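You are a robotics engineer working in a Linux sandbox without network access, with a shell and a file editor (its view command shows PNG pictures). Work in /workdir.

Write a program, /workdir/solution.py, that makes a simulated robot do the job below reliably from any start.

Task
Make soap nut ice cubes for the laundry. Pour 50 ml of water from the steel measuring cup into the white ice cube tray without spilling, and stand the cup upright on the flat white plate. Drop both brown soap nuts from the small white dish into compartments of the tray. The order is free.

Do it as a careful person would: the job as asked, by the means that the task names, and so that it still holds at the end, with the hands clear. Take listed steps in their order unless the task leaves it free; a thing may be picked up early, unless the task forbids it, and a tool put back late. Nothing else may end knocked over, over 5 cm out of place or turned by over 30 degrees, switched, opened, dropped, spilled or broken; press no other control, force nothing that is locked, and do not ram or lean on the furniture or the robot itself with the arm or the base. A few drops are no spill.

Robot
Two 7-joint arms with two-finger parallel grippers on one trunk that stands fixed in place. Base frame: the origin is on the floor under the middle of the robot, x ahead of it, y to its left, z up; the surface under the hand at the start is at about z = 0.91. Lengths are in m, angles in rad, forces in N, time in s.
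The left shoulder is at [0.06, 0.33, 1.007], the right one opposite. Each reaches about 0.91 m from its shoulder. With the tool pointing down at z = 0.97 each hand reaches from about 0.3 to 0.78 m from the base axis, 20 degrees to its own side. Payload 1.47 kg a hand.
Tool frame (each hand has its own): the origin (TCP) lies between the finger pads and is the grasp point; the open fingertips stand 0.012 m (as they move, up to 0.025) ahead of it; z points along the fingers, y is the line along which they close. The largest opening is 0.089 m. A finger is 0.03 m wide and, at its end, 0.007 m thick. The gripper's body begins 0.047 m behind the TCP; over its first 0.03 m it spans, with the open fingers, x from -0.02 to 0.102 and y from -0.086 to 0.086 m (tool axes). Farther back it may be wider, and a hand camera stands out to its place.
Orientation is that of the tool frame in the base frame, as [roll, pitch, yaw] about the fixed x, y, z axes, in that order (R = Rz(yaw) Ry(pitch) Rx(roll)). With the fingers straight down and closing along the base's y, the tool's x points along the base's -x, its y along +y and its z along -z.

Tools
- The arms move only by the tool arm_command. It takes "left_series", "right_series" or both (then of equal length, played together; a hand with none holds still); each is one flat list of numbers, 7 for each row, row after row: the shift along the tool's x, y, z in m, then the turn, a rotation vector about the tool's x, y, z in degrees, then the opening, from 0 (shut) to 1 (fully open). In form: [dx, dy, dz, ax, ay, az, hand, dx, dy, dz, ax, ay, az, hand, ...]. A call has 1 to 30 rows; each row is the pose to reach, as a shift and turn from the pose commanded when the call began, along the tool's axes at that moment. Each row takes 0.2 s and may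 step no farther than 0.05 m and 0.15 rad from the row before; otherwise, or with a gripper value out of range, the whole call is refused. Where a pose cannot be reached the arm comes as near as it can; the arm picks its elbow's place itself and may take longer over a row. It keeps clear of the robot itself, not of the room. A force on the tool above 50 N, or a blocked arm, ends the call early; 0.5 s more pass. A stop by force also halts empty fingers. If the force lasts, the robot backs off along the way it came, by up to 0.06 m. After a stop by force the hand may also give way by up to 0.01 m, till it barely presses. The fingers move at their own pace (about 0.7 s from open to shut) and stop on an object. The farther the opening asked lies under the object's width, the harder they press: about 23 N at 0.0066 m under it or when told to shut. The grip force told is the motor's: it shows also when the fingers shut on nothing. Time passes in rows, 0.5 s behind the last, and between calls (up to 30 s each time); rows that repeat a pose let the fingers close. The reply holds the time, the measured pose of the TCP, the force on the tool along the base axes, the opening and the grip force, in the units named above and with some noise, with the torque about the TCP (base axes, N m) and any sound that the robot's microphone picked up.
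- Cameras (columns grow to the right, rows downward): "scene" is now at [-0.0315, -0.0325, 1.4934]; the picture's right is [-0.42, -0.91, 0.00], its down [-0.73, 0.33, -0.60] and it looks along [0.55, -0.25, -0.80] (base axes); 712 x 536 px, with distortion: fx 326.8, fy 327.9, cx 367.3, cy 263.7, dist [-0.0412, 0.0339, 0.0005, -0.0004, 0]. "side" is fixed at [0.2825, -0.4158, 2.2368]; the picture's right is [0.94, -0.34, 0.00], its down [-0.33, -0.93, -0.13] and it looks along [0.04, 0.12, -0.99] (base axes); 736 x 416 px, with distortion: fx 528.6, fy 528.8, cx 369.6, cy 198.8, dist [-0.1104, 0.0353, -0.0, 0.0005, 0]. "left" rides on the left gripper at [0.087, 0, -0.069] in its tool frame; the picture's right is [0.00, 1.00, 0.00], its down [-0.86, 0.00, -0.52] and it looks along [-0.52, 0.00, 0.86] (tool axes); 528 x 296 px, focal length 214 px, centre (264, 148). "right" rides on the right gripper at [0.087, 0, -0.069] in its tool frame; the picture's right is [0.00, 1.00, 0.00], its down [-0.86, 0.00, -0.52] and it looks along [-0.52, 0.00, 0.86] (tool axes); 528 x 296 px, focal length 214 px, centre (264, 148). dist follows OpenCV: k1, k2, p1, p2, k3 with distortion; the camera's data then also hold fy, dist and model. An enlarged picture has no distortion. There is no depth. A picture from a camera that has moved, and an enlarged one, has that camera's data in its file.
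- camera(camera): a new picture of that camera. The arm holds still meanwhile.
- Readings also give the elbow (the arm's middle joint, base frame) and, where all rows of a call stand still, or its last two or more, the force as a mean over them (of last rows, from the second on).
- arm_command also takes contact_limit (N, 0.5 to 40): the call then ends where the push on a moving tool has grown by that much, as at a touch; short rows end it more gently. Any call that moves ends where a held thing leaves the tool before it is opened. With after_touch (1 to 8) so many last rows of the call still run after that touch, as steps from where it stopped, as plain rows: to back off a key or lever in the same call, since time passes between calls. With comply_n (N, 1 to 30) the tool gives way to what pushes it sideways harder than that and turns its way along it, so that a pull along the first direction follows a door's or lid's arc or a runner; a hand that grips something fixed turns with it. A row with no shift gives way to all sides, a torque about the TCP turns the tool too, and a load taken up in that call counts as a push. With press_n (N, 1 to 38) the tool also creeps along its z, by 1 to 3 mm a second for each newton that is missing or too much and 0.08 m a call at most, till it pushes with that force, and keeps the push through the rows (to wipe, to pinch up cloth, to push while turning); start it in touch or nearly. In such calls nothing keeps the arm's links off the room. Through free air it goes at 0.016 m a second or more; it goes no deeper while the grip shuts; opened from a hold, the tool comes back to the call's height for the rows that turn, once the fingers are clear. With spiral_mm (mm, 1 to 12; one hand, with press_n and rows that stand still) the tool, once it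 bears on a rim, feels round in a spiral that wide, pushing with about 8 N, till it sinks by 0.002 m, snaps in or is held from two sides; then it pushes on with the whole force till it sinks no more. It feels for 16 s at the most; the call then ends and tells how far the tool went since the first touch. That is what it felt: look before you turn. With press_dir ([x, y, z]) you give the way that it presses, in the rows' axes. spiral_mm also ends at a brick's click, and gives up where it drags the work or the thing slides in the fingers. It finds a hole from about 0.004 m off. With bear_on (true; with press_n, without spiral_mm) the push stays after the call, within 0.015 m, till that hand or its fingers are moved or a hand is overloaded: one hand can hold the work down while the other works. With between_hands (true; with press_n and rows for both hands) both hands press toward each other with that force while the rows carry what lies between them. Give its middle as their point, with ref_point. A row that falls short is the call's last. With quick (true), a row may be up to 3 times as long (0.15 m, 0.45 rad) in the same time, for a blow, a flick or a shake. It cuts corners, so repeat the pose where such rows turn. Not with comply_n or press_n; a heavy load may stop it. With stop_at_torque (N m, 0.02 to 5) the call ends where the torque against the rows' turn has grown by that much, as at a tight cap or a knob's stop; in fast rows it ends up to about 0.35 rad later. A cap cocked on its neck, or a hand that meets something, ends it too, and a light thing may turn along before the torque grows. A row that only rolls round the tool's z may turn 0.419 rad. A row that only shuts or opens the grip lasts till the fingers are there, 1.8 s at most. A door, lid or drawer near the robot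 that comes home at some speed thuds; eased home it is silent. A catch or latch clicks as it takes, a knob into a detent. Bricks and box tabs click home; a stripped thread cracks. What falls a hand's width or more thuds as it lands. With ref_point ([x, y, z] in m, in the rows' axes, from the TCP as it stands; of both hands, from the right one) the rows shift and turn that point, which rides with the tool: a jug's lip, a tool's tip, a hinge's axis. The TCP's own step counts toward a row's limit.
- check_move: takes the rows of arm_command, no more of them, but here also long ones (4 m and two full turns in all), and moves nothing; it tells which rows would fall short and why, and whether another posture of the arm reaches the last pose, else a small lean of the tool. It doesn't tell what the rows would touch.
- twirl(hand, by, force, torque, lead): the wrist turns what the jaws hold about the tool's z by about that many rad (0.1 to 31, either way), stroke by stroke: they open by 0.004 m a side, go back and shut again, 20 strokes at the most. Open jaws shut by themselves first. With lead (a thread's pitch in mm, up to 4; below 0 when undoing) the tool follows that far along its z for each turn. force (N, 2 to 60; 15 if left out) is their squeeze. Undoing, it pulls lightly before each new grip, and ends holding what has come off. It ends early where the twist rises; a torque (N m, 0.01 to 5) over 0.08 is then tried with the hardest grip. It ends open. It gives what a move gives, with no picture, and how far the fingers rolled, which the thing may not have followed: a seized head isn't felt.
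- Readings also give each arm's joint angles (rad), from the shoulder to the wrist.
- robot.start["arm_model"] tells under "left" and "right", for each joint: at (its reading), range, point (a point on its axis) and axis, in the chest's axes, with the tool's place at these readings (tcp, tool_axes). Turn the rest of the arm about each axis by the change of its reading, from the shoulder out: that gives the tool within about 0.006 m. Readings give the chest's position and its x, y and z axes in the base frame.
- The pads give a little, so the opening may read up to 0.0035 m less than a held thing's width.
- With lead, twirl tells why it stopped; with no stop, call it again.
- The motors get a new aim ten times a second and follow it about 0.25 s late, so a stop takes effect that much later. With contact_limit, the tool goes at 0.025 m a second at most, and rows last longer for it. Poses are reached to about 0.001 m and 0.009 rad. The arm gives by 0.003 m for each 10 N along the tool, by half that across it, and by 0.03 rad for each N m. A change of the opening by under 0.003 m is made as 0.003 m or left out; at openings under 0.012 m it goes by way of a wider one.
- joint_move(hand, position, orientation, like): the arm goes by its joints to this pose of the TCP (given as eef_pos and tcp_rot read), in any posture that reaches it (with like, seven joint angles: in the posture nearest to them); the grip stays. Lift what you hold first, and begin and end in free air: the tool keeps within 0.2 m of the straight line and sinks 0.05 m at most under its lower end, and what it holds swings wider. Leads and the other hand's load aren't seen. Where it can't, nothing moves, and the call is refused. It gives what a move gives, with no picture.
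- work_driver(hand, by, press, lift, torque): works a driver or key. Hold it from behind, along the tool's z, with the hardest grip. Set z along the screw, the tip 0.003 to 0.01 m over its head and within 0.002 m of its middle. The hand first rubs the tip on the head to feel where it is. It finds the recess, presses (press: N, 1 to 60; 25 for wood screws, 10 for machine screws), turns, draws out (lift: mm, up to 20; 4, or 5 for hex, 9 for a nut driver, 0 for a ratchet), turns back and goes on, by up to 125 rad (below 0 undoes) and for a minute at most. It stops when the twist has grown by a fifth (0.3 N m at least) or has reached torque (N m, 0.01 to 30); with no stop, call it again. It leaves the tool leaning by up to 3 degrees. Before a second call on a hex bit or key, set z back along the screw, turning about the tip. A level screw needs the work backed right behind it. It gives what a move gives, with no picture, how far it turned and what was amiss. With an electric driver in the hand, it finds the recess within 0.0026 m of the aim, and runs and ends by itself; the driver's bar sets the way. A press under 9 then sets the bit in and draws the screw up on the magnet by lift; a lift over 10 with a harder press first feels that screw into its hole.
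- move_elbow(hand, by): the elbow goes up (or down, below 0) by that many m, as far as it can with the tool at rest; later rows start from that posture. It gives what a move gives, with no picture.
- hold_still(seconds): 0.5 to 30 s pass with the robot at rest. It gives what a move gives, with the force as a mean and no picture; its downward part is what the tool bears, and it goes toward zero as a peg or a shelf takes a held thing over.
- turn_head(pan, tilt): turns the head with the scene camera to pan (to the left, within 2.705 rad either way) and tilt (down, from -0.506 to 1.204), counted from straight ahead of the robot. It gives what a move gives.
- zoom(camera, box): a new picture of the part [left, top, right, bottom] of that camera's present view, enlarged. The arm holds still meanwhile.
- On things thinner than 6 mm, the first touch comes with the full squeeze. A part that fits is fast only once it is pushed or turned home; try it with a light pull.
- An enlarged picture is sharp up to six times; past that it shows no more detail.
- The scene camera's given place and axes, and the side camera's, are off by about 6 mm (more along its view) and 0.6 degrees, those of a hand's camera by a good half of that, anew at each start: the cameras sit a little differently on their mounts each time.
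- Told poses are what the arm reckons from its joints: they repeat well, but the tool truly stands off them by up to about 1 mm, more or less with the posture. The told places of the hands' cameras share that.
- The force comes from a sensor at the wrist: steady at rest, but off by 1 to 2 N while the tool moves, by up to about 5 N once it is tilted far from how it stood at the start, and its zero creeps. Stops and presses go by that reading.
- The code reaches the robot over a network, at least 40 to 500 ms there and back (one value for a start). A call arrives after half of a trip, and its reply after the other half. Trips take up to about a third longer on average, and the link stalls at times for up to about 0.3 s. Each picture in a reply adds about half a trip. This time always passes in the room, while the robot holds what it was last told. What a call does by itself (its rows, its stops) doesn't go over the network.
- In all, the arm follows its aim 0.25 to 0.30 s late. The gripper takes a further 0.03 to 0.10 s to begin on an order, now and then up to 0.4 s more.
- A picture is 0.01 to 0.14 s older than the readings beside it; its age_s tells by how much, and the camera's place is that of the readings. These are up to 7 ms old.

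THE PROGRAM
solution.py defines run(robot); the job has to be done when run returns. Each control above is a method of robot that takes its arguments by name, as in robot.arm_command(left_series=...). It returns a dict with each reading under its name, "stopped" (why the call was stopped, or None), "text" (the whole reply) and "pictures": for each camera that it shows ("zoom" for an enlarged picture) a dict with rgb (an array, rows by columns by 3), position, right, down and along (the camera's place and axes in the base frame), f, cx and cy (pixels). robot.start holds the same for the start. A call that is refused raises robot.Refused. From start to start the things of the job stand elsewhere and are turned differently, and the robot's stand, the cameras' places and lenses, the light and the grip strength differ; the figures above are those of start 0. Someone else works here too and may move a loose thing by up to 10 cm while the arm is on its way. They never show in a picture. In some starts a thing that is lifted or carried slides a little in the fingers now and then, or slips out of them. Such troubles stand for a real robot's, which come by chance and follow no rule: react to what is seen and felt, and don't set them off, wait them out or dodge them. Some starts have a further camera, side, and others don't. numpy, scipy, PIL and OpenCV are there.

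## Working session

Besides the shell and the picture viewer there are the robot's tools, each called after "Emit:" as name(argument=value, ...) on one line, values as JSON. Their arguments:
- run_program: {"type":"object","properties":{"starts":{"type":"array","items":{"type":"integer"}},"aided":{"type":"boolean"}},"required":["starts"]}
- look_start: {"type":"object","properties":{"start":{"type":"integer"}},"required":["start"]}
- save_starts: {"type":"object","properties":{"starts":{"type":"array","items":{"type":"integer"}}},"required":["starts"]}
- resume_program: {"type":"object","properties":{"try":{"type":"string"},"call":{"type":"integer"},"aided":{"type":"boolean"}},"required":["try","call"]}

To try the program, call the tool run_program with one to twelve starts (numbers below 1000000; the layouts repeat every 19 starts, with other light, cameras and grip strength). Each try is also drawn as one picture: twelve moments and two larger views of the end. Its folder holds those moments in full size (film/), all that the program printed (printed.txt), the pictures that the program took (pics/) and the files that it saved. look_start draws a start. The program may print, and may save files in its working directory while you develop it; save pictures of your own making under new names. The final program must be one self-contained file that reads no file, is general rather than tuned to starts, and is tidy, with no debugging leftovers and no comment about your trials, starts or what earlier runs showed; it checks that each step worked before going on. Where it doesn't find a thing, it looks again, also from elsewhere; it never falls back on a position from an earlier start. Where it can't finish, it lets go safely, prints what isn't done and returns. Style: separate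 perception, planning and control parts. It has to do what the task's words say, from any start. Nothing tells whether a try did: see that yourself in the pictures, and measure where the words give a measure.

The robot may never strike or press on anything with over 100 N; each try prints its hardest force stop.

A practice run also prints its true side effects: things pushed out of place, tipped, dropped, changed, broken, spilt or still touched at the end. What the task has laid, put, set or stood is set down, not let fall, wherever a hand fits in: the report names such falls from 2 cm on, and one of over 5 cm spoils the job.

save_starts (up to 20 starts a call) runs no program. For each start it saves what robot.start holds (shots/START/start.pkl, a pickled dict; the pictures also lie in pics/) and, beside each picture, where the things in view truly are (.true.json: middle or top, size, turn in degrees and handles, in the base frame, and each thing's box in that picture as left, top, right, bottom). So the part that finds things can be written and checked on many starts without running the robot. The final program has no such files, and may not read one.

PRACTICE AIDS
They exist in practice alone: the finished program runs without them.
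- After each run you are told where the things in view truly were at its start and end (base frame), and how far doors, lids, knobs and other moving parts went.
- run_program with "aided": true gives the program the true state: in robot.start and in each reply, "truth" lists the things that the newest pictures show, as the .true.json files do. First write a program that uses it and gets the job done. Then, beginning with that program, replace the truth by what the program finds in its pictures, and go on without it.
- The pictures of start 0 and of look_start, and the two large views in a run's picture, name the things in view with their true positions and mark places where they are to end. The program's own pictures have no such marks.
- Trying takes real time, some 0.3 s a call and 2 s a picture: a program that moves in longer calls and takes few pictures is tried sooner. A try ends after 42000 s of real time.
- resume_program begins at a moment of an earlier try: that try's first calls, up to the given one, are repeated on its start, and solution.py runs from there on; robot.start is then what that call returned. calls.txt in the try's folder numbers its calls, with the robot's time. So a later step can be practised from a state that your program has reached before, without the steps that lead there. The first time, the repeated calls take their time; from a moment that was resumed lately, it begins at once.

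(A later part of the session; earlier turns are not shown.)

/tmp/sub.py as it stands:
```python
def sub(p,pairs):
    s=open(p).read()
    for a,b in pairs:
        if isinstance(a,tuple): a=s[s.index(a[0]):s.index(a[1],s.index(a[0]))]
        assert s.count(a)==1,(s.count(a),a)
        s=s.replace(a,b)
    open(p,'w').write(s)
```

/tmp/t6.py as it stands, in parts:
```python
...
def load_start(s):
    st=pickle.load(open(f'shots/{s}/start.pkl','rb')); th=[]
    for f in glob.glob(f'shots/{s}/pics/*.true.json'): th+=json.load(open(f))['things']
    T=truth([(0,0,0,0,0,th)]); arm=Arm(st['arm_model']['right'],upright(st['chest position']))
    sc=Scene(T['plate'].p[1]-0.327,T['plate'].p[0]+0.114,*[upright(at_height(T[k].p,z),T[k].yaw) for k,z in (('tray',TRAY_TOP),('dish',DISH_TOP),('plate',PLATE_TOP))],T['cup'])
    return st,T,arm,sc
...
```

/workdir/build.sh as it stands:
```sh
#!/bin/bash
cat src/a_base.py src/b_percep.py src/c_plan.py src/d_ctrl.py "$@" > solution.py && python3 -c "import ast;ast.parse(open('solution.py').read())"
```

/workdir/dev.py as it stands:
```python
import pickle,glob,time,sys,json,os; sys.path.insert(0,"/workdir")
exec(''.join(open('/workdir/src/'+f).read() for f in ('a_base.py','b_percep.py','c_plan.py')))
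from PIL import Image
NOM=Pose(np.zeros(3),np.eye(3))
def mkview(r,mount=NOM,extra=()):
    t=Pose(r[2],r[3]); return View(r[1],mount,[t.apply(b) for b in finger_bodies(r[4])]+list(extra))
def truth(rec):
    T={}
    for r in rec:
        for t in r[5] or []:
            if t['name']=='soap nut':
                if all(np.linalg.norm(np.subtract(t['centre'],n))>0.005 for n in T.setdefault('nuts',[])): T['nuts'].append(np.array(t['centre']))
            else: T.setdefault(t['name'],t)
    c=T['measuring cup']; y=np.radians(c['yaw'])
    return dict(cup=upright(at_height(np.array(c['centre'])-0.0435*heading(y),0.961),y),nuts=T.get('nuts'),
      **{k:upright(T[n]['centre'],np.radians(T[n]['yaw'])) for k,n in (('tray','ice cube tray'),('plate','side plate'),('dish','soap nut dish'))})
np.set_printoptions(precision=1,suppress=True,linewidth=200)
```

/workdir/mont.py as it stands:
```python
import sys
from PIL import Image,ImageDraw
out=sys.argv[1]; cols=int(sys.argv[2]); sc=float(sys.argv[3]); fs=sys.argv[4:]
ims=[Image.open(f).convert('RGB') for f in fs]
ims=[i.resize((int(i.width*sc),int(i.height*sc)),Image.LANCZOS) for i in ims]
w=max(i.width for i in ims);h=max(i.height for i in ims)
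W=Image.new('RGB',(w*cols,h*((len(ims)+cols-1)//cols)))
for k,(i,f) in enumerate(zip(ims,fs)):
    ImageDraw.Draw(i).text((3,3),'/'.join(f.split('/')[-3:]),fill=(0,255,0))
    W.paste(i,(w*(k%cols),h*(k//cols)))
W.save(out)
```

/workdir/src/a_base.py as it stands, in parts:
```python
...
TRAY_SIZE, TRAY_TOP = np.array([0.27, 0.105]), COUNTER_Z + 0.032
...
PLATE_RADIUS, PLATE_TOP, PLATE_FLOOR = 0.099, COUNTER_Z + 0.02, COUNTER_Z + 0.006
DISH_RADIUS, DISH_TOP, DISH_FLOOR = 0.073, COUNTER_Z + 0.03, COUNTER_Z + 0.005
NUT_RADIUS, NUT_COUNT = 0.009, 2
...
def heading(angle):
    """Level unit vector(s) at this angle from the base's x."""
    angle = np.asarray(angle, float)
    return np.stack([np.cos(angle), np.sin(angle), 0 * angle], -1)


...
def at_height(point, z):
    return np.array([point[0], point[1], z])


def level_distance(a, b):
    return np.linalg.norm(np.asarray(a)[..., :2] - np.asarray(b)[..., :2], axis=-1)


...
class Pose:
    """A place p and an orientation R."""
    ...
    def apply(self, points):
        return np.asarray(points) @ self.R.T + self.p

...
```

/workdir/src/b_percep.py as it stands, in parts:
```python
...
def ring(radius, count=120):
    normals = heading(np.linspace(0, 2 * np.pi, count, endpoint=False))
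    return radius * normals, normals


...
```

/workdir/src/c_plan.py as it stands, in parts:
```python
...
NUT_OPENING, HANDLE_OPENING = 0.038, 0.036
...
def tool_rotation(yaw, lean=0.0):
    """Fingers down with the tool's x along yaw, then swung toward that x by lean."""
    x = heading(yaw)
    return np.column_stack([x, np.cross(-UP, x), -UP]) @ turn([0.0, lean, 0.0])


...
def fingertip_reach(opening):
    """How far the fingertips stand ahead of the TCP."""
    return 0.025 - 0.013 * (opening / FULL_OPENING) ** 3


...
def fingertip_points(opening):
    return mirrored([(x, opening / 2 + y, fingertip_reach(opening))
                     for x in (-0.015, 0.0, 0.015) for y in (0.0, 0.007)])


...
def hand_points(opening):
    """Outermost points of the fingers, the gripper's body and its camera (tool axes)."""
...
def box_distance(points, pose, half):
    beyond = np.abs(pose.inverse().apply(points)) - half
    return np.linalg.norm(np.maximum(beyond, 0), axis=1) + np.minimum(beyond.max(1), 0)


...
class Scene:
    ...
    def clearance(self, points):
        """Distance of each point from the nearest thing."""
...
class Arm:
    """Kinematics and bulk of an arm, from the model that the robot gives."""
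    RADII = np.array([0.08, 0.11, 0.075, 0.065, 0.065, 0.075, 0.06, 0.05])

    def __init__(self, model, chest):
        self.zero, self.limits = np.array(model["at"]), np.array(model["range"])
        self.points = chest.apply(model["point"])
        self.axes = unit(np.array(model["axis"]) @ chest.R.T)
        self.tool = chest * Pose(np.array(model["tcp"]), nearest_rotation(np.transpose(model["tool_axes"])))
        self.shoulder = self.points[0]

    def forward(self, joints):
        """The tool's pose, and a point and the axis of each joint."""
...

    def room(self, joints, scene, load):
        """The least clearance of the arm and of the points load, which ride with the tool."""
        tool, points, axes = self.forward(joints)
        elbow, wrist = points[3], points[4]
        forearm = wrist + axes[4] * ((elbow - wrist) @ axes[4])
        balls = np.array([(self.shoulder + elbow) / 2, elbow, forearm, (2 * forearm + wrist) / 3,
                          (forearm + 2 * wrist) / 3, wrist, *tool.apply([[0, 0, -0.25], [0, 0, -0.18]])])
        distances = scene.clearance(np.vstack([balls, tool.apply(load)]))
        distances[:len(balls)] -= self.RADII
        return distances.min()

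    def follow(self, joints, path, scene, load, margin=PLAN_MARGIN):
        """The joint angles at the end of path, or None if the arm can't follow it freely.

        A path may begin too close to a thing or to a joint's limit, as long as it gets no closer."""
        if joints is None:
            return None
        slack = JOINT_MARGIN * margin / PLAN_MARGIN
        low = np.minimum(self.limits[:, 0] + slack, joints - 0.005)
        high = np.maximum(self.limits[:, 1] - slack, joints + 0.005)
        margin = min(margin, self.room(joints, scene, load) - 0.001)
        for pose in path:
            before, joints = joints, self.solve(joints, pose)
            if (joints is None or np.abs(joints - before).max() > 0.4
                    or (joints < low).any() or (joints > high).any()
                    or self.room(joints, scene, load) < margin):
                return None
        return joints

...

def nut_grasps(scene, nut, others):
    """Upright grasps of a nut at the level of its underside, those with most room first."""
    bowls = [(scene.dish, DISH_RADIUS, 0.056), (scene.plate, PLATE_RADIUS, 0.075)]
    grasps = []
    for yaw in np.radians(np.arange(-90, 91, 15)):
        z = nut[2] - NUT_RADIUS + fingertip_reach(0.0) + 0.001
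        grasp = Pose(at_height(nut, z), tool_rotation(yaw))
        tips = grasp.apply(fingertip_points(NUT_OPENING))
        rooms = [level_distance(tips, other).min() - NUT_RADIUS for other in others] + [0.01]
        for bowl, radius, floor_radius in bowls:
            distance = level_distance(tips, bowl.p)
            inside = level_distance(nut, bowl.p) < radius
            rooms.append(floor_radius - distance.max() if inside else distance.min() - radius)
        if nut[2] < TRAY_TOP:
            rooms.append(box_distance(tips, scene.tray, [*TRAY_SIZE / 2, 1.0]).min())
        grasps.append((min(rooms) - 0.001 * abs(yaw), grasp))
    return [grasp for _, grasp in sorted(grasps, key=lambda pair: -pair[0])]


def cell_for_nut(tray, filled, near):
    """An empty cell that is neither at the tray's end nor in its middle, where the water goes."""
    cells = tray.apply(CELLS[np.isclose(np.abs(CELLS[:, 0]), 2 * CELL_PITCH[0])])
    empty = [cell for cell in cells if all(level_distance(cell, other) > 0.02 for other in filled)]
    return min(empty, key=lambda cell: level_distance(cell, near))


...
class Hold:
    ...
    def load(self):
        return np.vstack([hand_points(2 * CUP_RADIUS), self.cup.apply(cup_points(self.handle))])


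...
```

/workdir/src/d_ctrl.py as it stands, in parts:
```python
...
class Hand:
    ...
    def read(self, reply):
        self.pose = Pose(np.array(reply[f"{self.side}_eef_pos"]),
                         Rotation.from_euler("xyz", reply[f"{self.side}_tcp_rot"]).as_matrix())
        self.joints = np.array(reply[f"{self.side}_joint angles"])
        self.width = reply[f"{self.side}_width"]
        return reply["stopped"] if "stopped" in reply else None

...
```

Emit:
resume_program(try="025_start1030", call=84)

```text
start 1030: the program ran to its end; ended at 128 s after 3 calls; force stops 0; side effects: measuring cup tipped; spilled 67 ml or g; measuring cup is still touched; measuring cup was dropped, not set down; something was spilt; picture: runs/026_start1030/film.png
truly, at the start (base frame, m): measuring cup middle [0.432, -0.569, 0.936], turned 120.0 degrees; ice cube tray middle [0.362, -0.258, 0.926], turned -90.0 degrees; side plate middle [0.605, -0.335, 0.92], turned -90.0 degrees; soap nut middle [0.524, -0.161, 0.923], turned -107.0 degrees; soap nut middle [0.567, -0.175, 0.924], turned 157.0 degrees; whipping disc middle [0.547, -0.043, 0.942], turned to -0.0 degrees (shut 0.0, open 360.0); kitchen scale tare button middle [0.55, -0.579, 0.929], slid to -0.0 (shut 0.0, open 0.002); soap nut dish middle [0.536, -0.154, 0.925], turned -89.0 degrees; kitchen scale middle [0.64, -0.53, 0.919], turned -94.0 degrees; blender foot middle [0.624, -0.043, 0.941], turned -90.0 degrees
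truly, at the end (base frame, m): measuring cup middle [0.272, -0.244, 0.906], turned 117.0 degrees; ice cube tray middle [0.388, -0.26, 0.926], turned -87.0 degrees; side plate middle [0.605, -0.335, 0.92], turned -90.0 degrees; soap nut middle [0.41, -0.185, 0.922], turned -65.0 degrees; soap nut middle [0.364, -0.19, 0.922], turned 31.0 degrees; soap nut dish middle [0.536, -0.154, 0.925], turned -89.0 degrees; whipping disc middle [0.547, -0.043, 0.942], turned to -0.0 degrees (shut 0.0, open 360.0); blender foot middle [0.624, -0.043, 0.941], turned -90.0 degrees; kitchen scale tare button middle [0.55, -0.579, 0.929], slid to -0.0 (shut 0.0, open 0.002); kitchen scale middle [0.64, -0.53, 0.919], turned -94.0 degrees; paper towel middle [0.655, 0.534, 0.914], its own corners [[0.535, 0.634, 0.91], [0.547, 0.423, 0.914], [0.772, 0.434, 0.911], [0.759, 0.653, 0.91]], 96% lying open
truly, parts that move: whipping disc turns from 0 (shut) to 360 (open) degrees: -0 at the start, -0 to -0 on the way, -0 at the end; kitchen scale tare button slides from 0 (shut) to 2 (open) mm: -0 at the start, -0 to -0 on the way, -0 at the end; blender high speed button slides from 0 (shut) to 3 (open) mm: -0 at the start, -0 to -0 on the way, -0 at the end; blender low speed button slides from 0 (shut) to 3 (open) mm: -0 at the start, -0 to -0 on the way, -0 at the end; kettle switch turns from 0 (shut) to 14 (open) degrees: 0 at the start, 0 to 0 on the way, 0 at the end; kettle lid turns from 0 (shut) to 82 (open) degrees: -0 at the start, -0 to -0 on the way, -0 at the end
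start [ 0.2896 -0.2587  0.9951] [ 0.2978706  -0.25800614  1.00857612] [ 0.29745578 -0.2572      1.00823882]
stopped in row 7 (right hand): the held thing left the tool; the commanded pose is now the measured one 0.0465
```

```bash
cd /workdir; ./build.sh src/z_log.py; P=runs/025_start1027/pics; ls $P | grep right.png | head -16 | tr '\n' ' '; F=($(ls $P/*right.png)); python3 mont.py v/a.png 2 1.2 ${F[9]} ${F[13]}; grep -n "Slipped" -B6 -A12 runs/025_start1034/log.txt runs/025_start1038/log.txt | cut -d/ -f2- | cut -c1-150 | head -24; grep -n "blocked" -B8 runs/025_start103[48]/log.txt | cut -d/ -f2- | cut -c1-120 | head -10
```

```text
000_right.png 006_right.png 008_right.png 011_right.png 013_right.png 016_right.png 020_right.png 023_right.png 030_right.png 040_right.png 045_right.png 047_right.png 056_right.png 065_right.png 070_right.png 073_right.png 025_start1034/log.txt-22-67.3 nuts_in_round() [[0.5692, -0.1752, 0.924]]
025_start1034/log.txt-23-update dish True (0.5387,-0.1563,0.9400|0)
025_start1034/log.txt-24-70.4 nuts_in_round() [[0.5695, -0.1753, 0.924]]
025_start1034/log.txt-25-74.9 feel((0.5695,-0.1753,0.9410|-30)) 0.0072
025_start1034/log.txt-26-grip 0.000 -> 0.0149 at (0.5694,-0.1751,0.9500|-30)
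025_start1034/log.txt-27-78.1 pick_nut([[0.5692, -0.1752, 0.924]]) True
025_start1034/log.txt:28:drop_nut RAISED Slipped stopped in row 3 (right hand): the held thing left the tool; the commanded pose is now the measured o
025_start1034/log.txt-29-update tray True (0.4020,-0.2511,0.9420|90)
025_start1034/log.txt-30-84.1 nuts_at_tray() [[[0.4243, -0.1811, 0.942]],[]]
025_start1034/log.txt-31-update dish True (0.5368,-0.1564,0.9400|0)
025_start1034/log.txt-32-87.5 nuts_in_round() [[0.539, -0.1784, 0.924]]
025_start1034/log.txt-33-update dish True (0.5366,-0.1584,0.9400|0)
025_start1034/log.txt-34-92.0 nuts_in_round() [[0.5375, -0.1801, 0.924]]
025_start1034/log.txt-35-96.2 feel((0.5375,-0.1801,0.9410|-90)) 0.0004
025_start1034/log.txt-36-grip 0.000 -> 0.0180 at (0.5381,-0.1802,0.9414|-90)
025_start1034/log.txt-37-98.0 pick_nut([[0.539, -0.1784, 0.924]]) True
025_start1034/log.txt-38-update tray True (0.4017,-0.2513,0.9420|90)
025_start1034/log.txt-39-107.5 feel((0.3796,-0.1813,0.9700|-0)) 0.0011
025_start1034/log.txt-40-grip 0.032 -> 0.0313 at (0.3804,-0.1808,0.9700|0)
025_start1038/log.txt-30-grip 0.029 -> 0.0289 at (0.3771,-0.0804,0.9701|-0)
025_start1038/log.txt-31-80.7 drop_nut() 
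025_start1038/log.txt-32-update tray True (0.3989,-0.1498,0.9420|90)
025_start1038/log.txt-33-82.8 nuts_at_tray() [[[0.3765, -0.0799, 0.942],[0.421, -0.0798, 0.942]],[]]
025_start1038/log.txt-34-82.8 move_nuts() 
025_start1038/log.txt-35-86.5 measure_rim() [0.3323, -0.4027, 0.9626]
025_start1038/log.txt-36-86.5 find_handle() [-1.8326,0.1886]
025_start1038/log.txt-37-86.5 water_in() 83.1179
025_start1038/log.txt:38:inspect_cup RAISED Failure stopped in row 7 (right hand): the arm was blocked (forearm on somet
025_start1038/log.txt:39:pour_water RAISED Failure stopped in row 7 (right hand): the arm was blocked (forearm on someth
```

View /workdir/v/a.png

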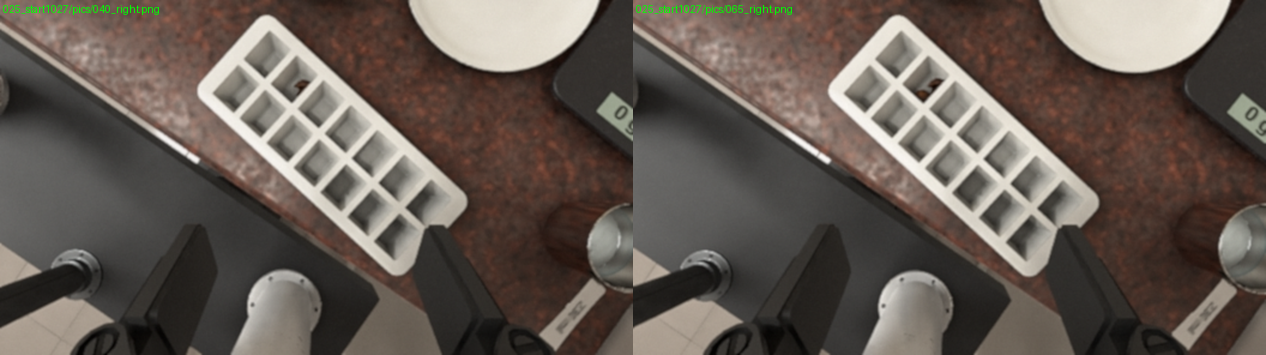

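```bash
cd /workdir; awk '$2>80 && $2<97' runs/025_start1038/calls.txt; grep -n "blocked" -A8 runs/025_start1038/log.txt | tail -9 | cut -c1-100; grep -h "feel((.*0\.9410" runs/02[45]*/log.txt | awk '{printf "%s%s ", substr($2,index($2,"|")), $3}'; cat > src/z_res2.py <<'E'


def run(robot):
    s = robot.start
    print({k: s[k] for k in ("right_eef_pos", "right_tcp_rot", "right_joint angles", "right_elbow", "right_wrist_force")})
    robot.camera(camera="scene")
    try: robot.camera(camera="side")
    except robot.Refused: pass
E
```

```text
43 80.7 s arm_command
44 82.8 s arm_command
45 83.2 s camera
46 86.5 s arm_command
47 86.8 s camera
48 87.4 s zoom
49 91.7 s arm_command
50 93.0 s arm_command
51 94.9 s arm_command
52 96.4 s arm_command
53 96.8 s camera
39:pour_water RAISED Failure stopped in row 7 (right hand): the arm was blocked (forearm on somethin
40-grip 0.089 -> 0.0888 at (0.3430,-0.3956,1.0438|38)
41-94.9 let_go() 
42-96.4 measure_rim() [0.3324, -0.4033, 0.9626]
43-96.4 find_handle() [-2.7925,0.0168]
44-96.4 water_in() 81.9896
45-100.3 measure_rim() [0.3322, -0.4028, 0.9626]
46-100.3 find_handle() [-1.8326,0.0791]
47-100.3 water_in() 82.7418
|0))0.0006 |-30))0.0008 |0))0.0006 |-30))0.0007 |0))0.0007 |-30))0.0008 |0))0.0004 |-30))0.0028 |0))0.0006 |-30))0.0013 |0))0.0007 |-30))0.0022 |0))0.0007 |-30))0.0007 |0))0.0007 |-30))0.0014 |0))0.0003 |-30))0.0008 |0))0.0006 |-30))0.0013 |0))0.0011 |-30))0.0026 |0))0.0002 |-30))0.0072 |-90))0.0004 |0))0.0005 |-30))0.0013 |0))0.0008 |-30))0.0009 |0))0.0014 |-30))0.0007 |0))0.0003 |-30))0.0013 
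```

```bash
cd /workdir && ./build.sh src/z_res2.py; head -5 runs/025_start1038/log.txt | cut -c1-100
```

```text
22.7 calibrate() [(-0.0013,0.0033,0.0008|-0),343]
22.7 find_wall() -0.5620
22.7 find_cup() [0.332, -0.404, 0.9617]
22.7 find_handle() [-1.8326,0.1830]
22.7 survey() 
```

Emit:
resume_program(try="025_start1038", call=49)

```text
start 1038: the program ran to its end; ended at 93 s after 2 calls; force stops 0; side effects: none; picture: runs/027_start1038/film.png
truly, at the start (base frame, m): measuring cup middle [0.322, -0.444, 0.936], turned -107.0 degrees; ice cube tray middle [0.4, -0.15, 0.926], turned -90.0 degrees; side plate middle [0.605, -0.235, 0.92], turned -90.0 degrees; soap nut middle [0.525, -0.062, 0.923], turned -115.0 degrees; soap nut middle [0.568, -0.075, 0.924], turned 156.0 degrees; whipping disc middle [0.547, 0.057, 0.942], turned to -0.0 degrees (shut 0.0, open 360.0); soap nut dish middle [0.536, -0.054, 0.925], turned -89.0 degrees; blender foot middle [0.624, 0.057, 0.941], turned -90.0 degrees
truly, at the end (base frame, m): measuring cup middle [0.322, -0.444, 0.936], turned -107.0 degrees; ice cube tray middle [0.4, -0.15, 0.926], turned -90.0 degrees; side plate middle [0.605, -0.235, 0.92], turned -90.0 degrees; soap nut middle [0.425, -0.079, 0.922], turned -68.0 degrees; soap nut middle [0.37, -0.075, 0.921], turned -42.0 degrees; kitchen scale tare button middle [0.55, -0.479, 0.929], slid to -0.0 (shut 0.0, open 0.002); kitchen scale middle [0.64, -0.43, 0.919], turned -94.0 degrees; soap nut dish middle [0.538, -0.049, 0.925], turned -90.0 degrees; glass bowl middle [0.685, 0.3, 0.97], turned -90.0 degrees
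truly, parts that move: whipping disc turns from 0 (shut) to 360 (open) degrees: -0 at the start, -0 to -0 on the way, -0 at the end; kitchen scale tare button slides from 0 (shut) to 2 (open) mm: -0 at the start, -0 to -0 on the way, -0 at the end; blender high speed button slides from 0 (shut) to 3 (open) mm: -0 at the start, -0 to -0 on the way, -0 at the end; blender low speed button slides from 0 (shut) to 3 (open) mm: -0 at the start, -0 to -0 on the way, -0 at the end
{'right_eef_pos': [0.343, -0.3954, 1.0438], 'right_tcp_rot': [3.135, 0.113, 0.658], 'right_joint angles': [0.504, -0.684, -0.476, 2.323, -0.356, 1.548, -0.492], 'right_elbow': [-0.0589, -0.4231, 1.264], 'right_wrist_force': [-0.4, 0.1, -0.1]}
```

```bash
cd /workdir && ./build.sh src/z_log.py; cat > /tmp/t22.py <<'E'
exec(open('/tmp/t6.py').read().split("if __name__")[0])
st,T,arm,sc=load_start(12)
q=np.array([0.504, -0.684, -0.476, 2.323, -0.356, 1.548, -0.492])
tool,points,axes=arm.forward(q)
np.set_printoptions(precision=3)
print(tool.p,points, axes[4]); elbow, wrist = points[3], points[4]
forearm = wrist + axes[4] * ((elbow - wrist) @ axes[4]); print(forearm, sc.wall, arm.room(q,sc,hand_points(0.089)))
E
python3 /tmp/t22.py; ls runs/027_start1038/pics runs/027_start1038/film | tr '\n' ' '; python3 mont.py v/a.png 2 1 runs/027_start1038/pics/*scene.png $(ls runs/027_start1038/pics/*side.png 2>/dev/null | tail -1) $(ls runs/027_start1038/film/* | tail -1)
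```

```text
[ 0.343 -0.396  1.044] [[ 0.06  -0.33   1.007]
 [ 0.06  -0.33   1.007]
 [-0.102 -0.419  1.234]
 [-0.059 -0.423  1.264]
 [ 0.289 -0.39   1.296]
 [ 0.289 -0.39   1.296]
 [ 0.355 -0.385  1.192]] [ 0.98   0.158 -0.12 ]
[-0.047 -0.444  1.337] -0.562 0.029125864657874742
runs/027_start1038/film: 00_0s.png 01_10s.png 02_23s.png 03_29s.png 04_42s.png 05_48s.png 06_60s.png 07_67s.png 08_79s.png 09_86s.png 10_92s.png 11_93s.png  runs/027_start1038/pics: 065_scene.json 065_scene.png 066_side.json 066_side.png 
```

View /workdir/v/a.png

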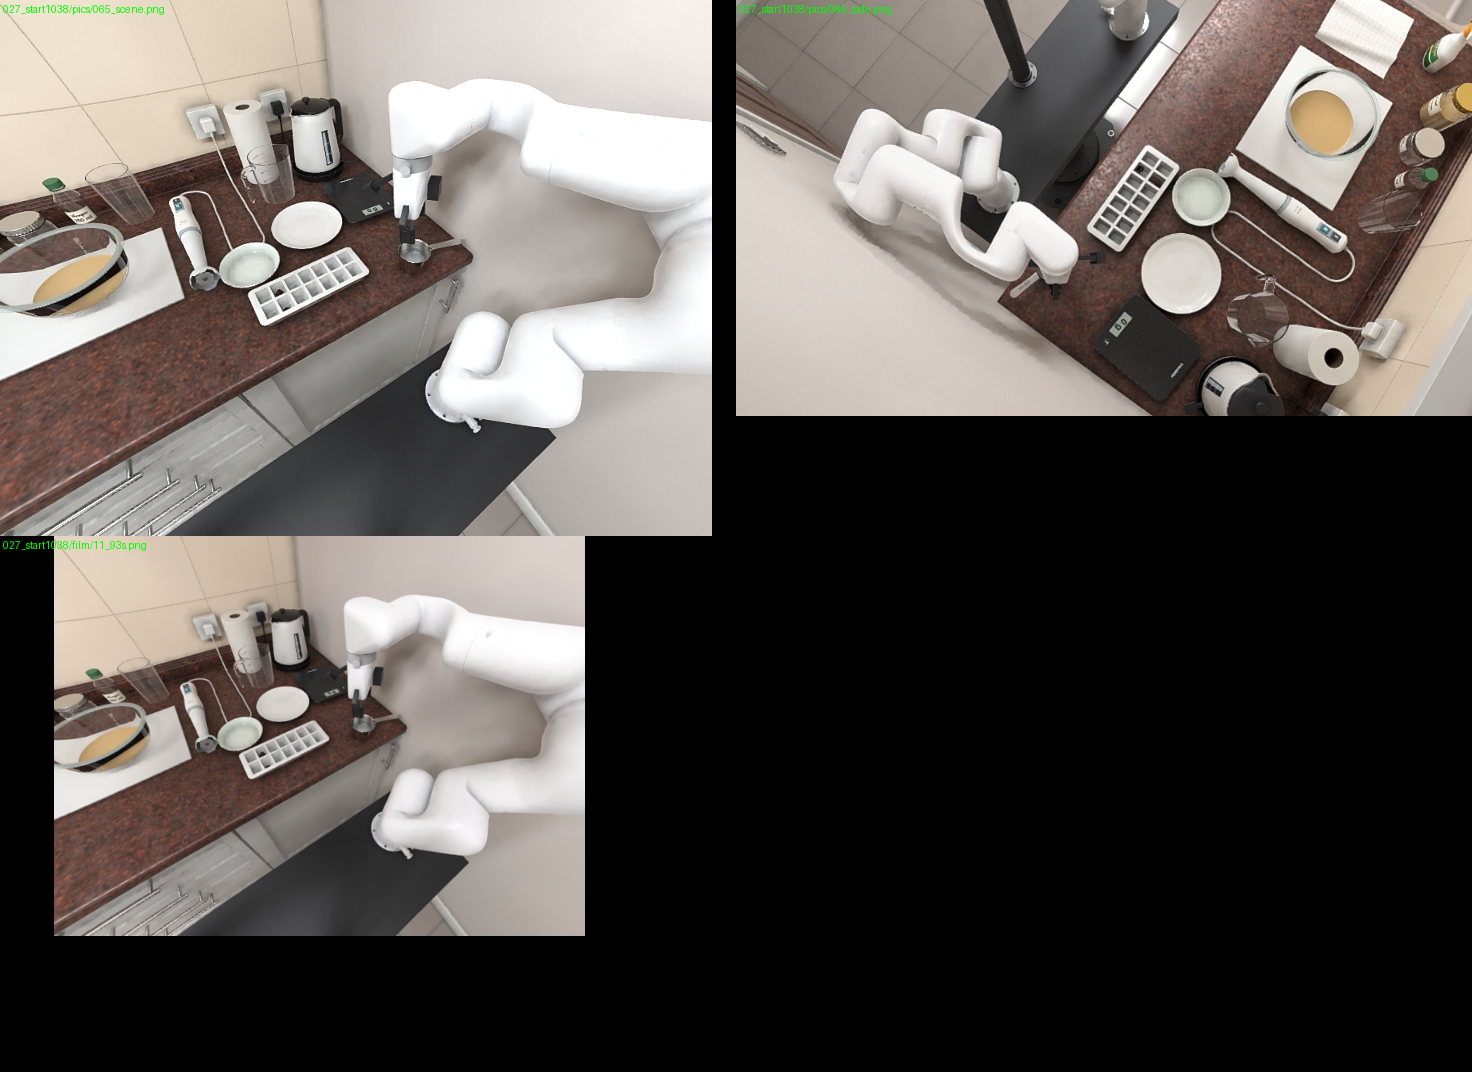

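```bash
cd /workdir && cat >> /tmp/t22.py <<'E'
j=json.load(open('runs/027_start1038/pics/066_side.json')); im=Image.open('runs/027_start1038/pics/066_side.png').convert('RGB')
K=4; im=np.array(im.crop((0,40,400,340)).resize((400*K,300*K),Image.LANCZOS)).copy()
R=np.array([j['right'],j['down'],j['along']])
def pr(P):
    L=(np.atleast_2d(P)-j['position'])@R.T
    u,_=cv2.projectPoints(L,np.zeros(3),np.zeros(3),np.array([[j['f'],0,j['cx']],[0,j['fy'],j['cy']],[0,0,1]]),np.array(j['dist']))
    return ((u[:,0]-[0,40])*K).astype(int)
def poly(P,c): cv2.polylines(im,[pr(P).reshape(-1,1,2)],False,c,1)
balls=np.array([(arm.shoulder + elbow) / 2, elbow, forearm, (2 * forearm + wrist) / 3,(forearm + 2 * wrist) / 3, wrist])
for b,r in zip(balls,arm.RADII): poly(b+ring(r,40)[0],(255,0,0))
for t in np.arange(-0.15,0.151,0.05): cv2.circle(im,tuple(pr(elbow+axes[3]*t)[0].tolist()),4,(0,0,255) if t>0.01 else (0,160,0),-1)
for z in (0.91,1.264): poly(np.array([[x,-0.562,z] for x in np.linspace(-0.3,0.4,20)]),(0,0,255))
print(axes[3]); Image.fromarray(im).resize((1000,750)).save('v/a.png')
E
python3 /tmp/t22.py | tail -1
```

```text
[-0.118  0.95   0.29 ]
```

View /workdir/v/a.png

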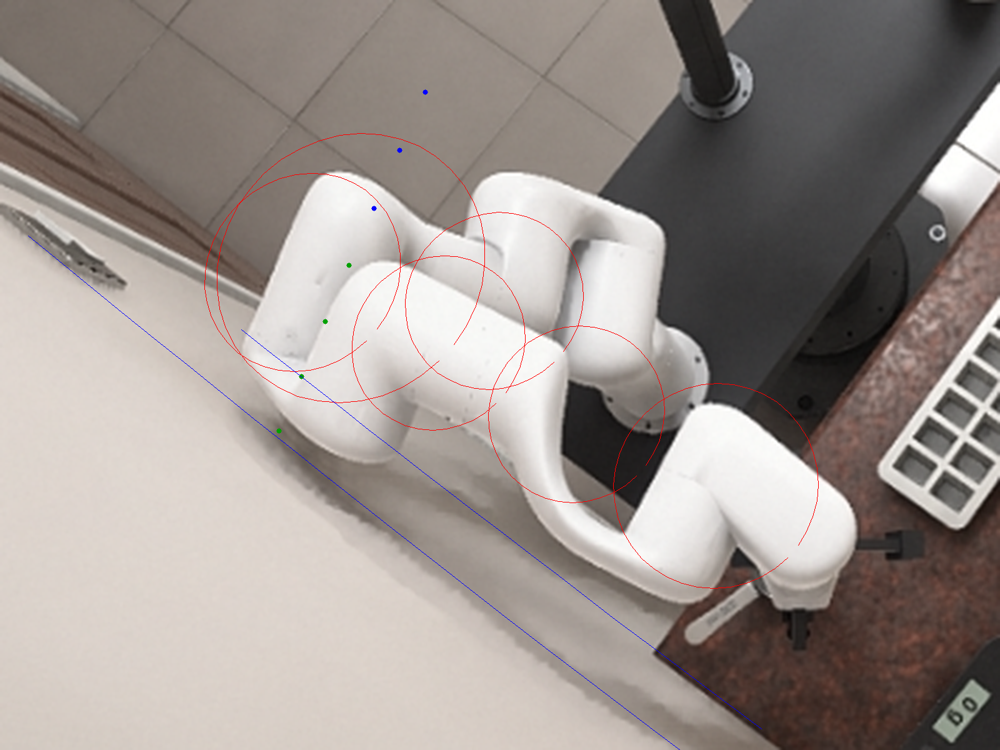

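```bash
cd /workdir && python3 - <<'E'
exec(open('/tmp/sub.py').read())
sub('/workdir/src/c_plan.py',[
("    RADII = np.array([0.08, 0.11, 0.075, 0.065, 0.065, 0.075, 0.06, 0.05])\n",""),
(("    def room(self, joints, scene, load):","    def follow("),'''    def bulk(self, joints):
        """The tool's pose, and the middles and radii of balls that enclose the arm."""
        tool, points, axes = self.forward(joints)
        elbow, wrist = points[3], points[4]
        forearm = wrist + axes[4] * ((elbow - wrist) @ axes[4])
        balls = [((self.shoulder + elbow) / 2, 0.08), (elbow, 0.11), (elbow - 0.075 * axes[3], 0.065),
                 (forearm, 0.075), (forearm + 0.05 * axes[4] - 0.07 * axes[3], 0.067),
                 ((2 * forearm + wrist) / 3, 0.065), ((forearm + 2 * wrist) / 3, 0.065),
                 (wrist, 0.075), (wrist + 0.05 * axes[5], 0.05), (wrist + 0.05 * axes[5] - 0.07 * axes[4], 0.045),
                 (tool.apply([0, 0, -0.25]), 0.06), (tool.apply([0, 0, -0.18]), 0.05)]
        return tool, *map(np.array, zip(*balls))

    def room(self, joints, scene, load):
        """The least clearance of the arm and of the points load, which ride with the tool."""
        tool, middles, radii = self.bulk(joints)
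        distances = scene.clearance(np.vstack([middles, tool.apply(load)]))
        distances[:len(radii)] -= radii
        return distances.min()

'''),
])
E
sed -i 's/^balls=np.array.*$/_,balls,RR=arm.bulk(q)/; s/zip(balls,arm.RADII)/zip(balls,RR)/' /tmp/t22.py; python3 /tmp/t22.py | tail -2
```

```text
[-0.047 -0.444  1.337] -0.562 -0.007400961774121806
[-0.118  0.95   0.29 ]
```

View /workdir/v/a.png

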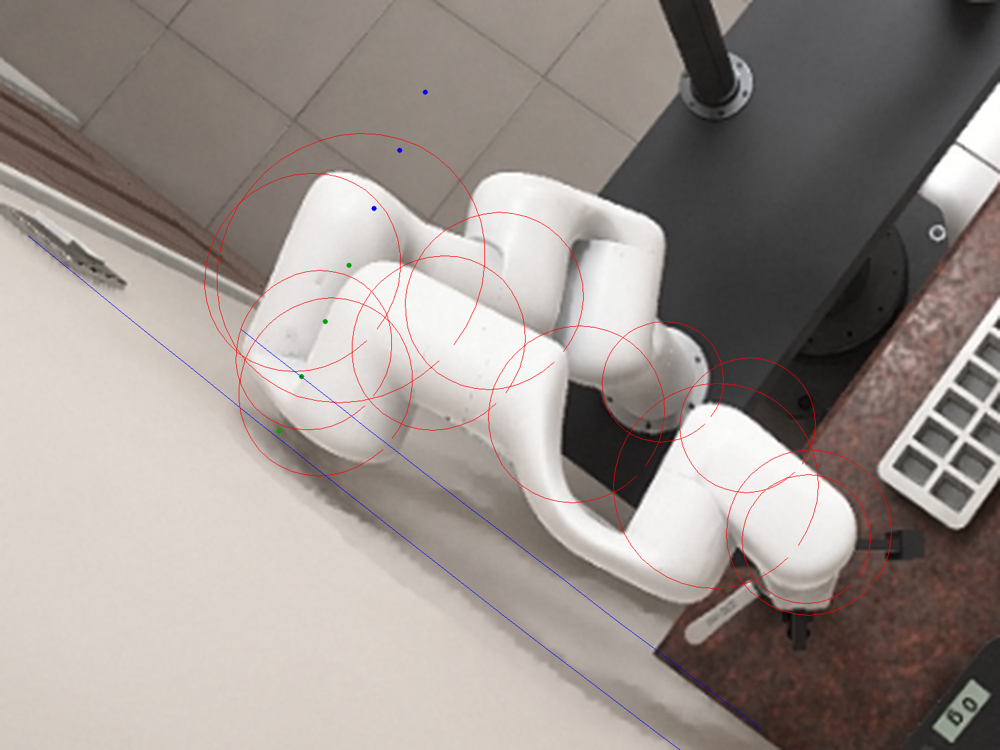

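```bash
cd /workdir && python3 - <<'E'
exec(open('/tmp/sub.py').read())
sub('/workdir/src/c_plan.py',[
("(wrist, 0.075), (wrist + 0.05 * axes[5], 0.05), (wrist + 0.05 * axes[5] - 0.07 * axes[4], 0.045),",
 "(wrist, 0.07), (wrist - 0.055 * axes[5], 0.052), (wrist - 0.055 * axes[5] - 0.075 * axes[4], 0.04),"),
(("def nut_grasps(","def cell_for_nut"),'''def nut_grasps(scene, nut, others):
    """Upright grasps of a nut at the level of its underside, those with most room first.

    The fingers are wider than a nut, so they may stand a little aside."""
    bowls = [(scene.dish, DISH_RADIUS, 0.053), (scene.plate, PLATE_RADIUS, 0.075)]
    level = at_height(nut, nut[2] - NUT_RADIUS + fingertip_reach(0.0) + 0.001)
    grasps = []
    for yaw, aside in product(np.radians(np.arange(-90, 91, 15)), (0.0, -0.004, 0.004)):
        grasp = Pose(level + aside * heading(yaw), tool_rotation(yaw))
        tips = grasp.apply(fingertip_points(NUT_OPENING))
        rooms = [level_distance(tips, other).min() - NUT_RADIUS for other in others] + [0.005]
        for bowl, radius, floor_radius in bowls:
            distance = level_distance(tips, bowl.p)
            inside = level_distance(nut, bowl.p) < radius
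            rooms.append(floor_radius - distance.max() if inside else distance.min() - radius)
        if nut[2] < TRAY_TOP:
            rooms.append(box_distance(tips, scene.tray, [*TRAY_SIZE / 2, 1.0]).min())
        grasps.append((min(rooms) - 0.001 * abs(yaw) - 0.3 * abs(aside), grasp))
    return [grasp for _, grasp in sorted(grasps, key=lambda pair: -pair[0])]


'''),
])
E
python3 /tmp/t22.py | tail -2;  python3 /tmp/t6.py | cut -c1-170; for k in 1 2 3 4; do FUZZ=$k python3 /tmp/t6.py | grep -v " rel " | cut -c1-200; done
```

```text
[-0.047 -0.444  1.337] -0.562 -0.007400961774121806
[-0.118  0.95   0.29 ]
0 ---- -J-0J-J-30- V-0--40 slide 0.000 -120J lean 0 V--20--60 | handle 170 lip 16 pour 15 rel 105 rows 5,13 low 0.06 1s
1 J--- -J-0JJ--30J V-40-80 | handle 174 lip -6 pour -23 rel 75 rows 6,16 low 0.08 0s
2 J--- --J0----30- VJ0-40 | handle -128 lip 26 pour 41 rel -45 rows 5,13 low 0.07 1s
3 J--- -J-0----30- VJ60-100 slide 0.064 75J lean 0 V-100-60 | handle 91 lip -89J pour -142 rel -60 rows 13,16 low 0.09 2s
4 -J-J -J-0----30- VJ60-100 slide 0.055 0 lean 0 V-120J160 | handle 120 lip -60J pour -0 rel 90 rows 14,15 low 0.11 1s
5 J--- -J-0J-J-30- VJ0-40 | handle -163 lip -9 pour 0 rel 90 rows 7,15 low 0.12 0s
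6 ---- -J-0----30- VJ20-60 | handle -7 lip -161J pour -14 rel 75 rows 31,15 low 0.11 1s
7 -J-J -J-0----30- VJ60-100 slide 0.064 15 lean 0 V-100-60 | handle 96 lip -84 pour -2 rel 90 rows 18,15 low 0.15 1s
8 J--- ---0--J-30- V-0--40 slide 0.000 135 lean 0 V-100J140 | handle 94 lip -86J pour 0 rel 90 rows 19,14 low 0.04 1s
9 ---- J--0----30- VJ0--40 | handle -148 lip 32J pour 9 rel -90 rows 7,14 low 0.04 0s
10 J--- --J0----30- VJ60-100 slide 0.064 0J lean 0 VJ140J-180 | handle 142 lip -38 pour 7 rel -90 rows 11,14 low 0.16 1s
11 J--- --J0----30- V-0-40 | handle 171 lip -9 pour -3 rel 90 rows 4,15 low 0.03 0s
12 -J-J -J-0JJ--30J V-0-40 | handle -107 lip 47J pour 0 rel 90 rows 12,14 low 0.06 0s
14 -J-J -J-0----30- VJ0-40 | handle 171 lip -9 pour -15 rel 90 rows 7,15 low 0.12 0s
15 ---J -J-0----30- V-0-40 | handle -129 lip 51J pour 0 rel 90 rows 12,14 low 0.01 0s
16 J--- -J-0----30- VJ60-100 slide 0.054 0J lean 0 V--180J140 | handle 172 lip -8 pour 7 rel 90 rows 6,15 low 0.08 1s
17 J--- -J-0----30- V-0-40 slide 0.000 135J lean 26 V-100-140 | handle 97 lip -83J pour -24 rel -120 rows 14,16 low 0.03 1s
18 J--- -J-0J-J-30J V-0-40 | handle 93 lip -87 pour -24 rel 75 rows 15,16 low 0.14 0s
```

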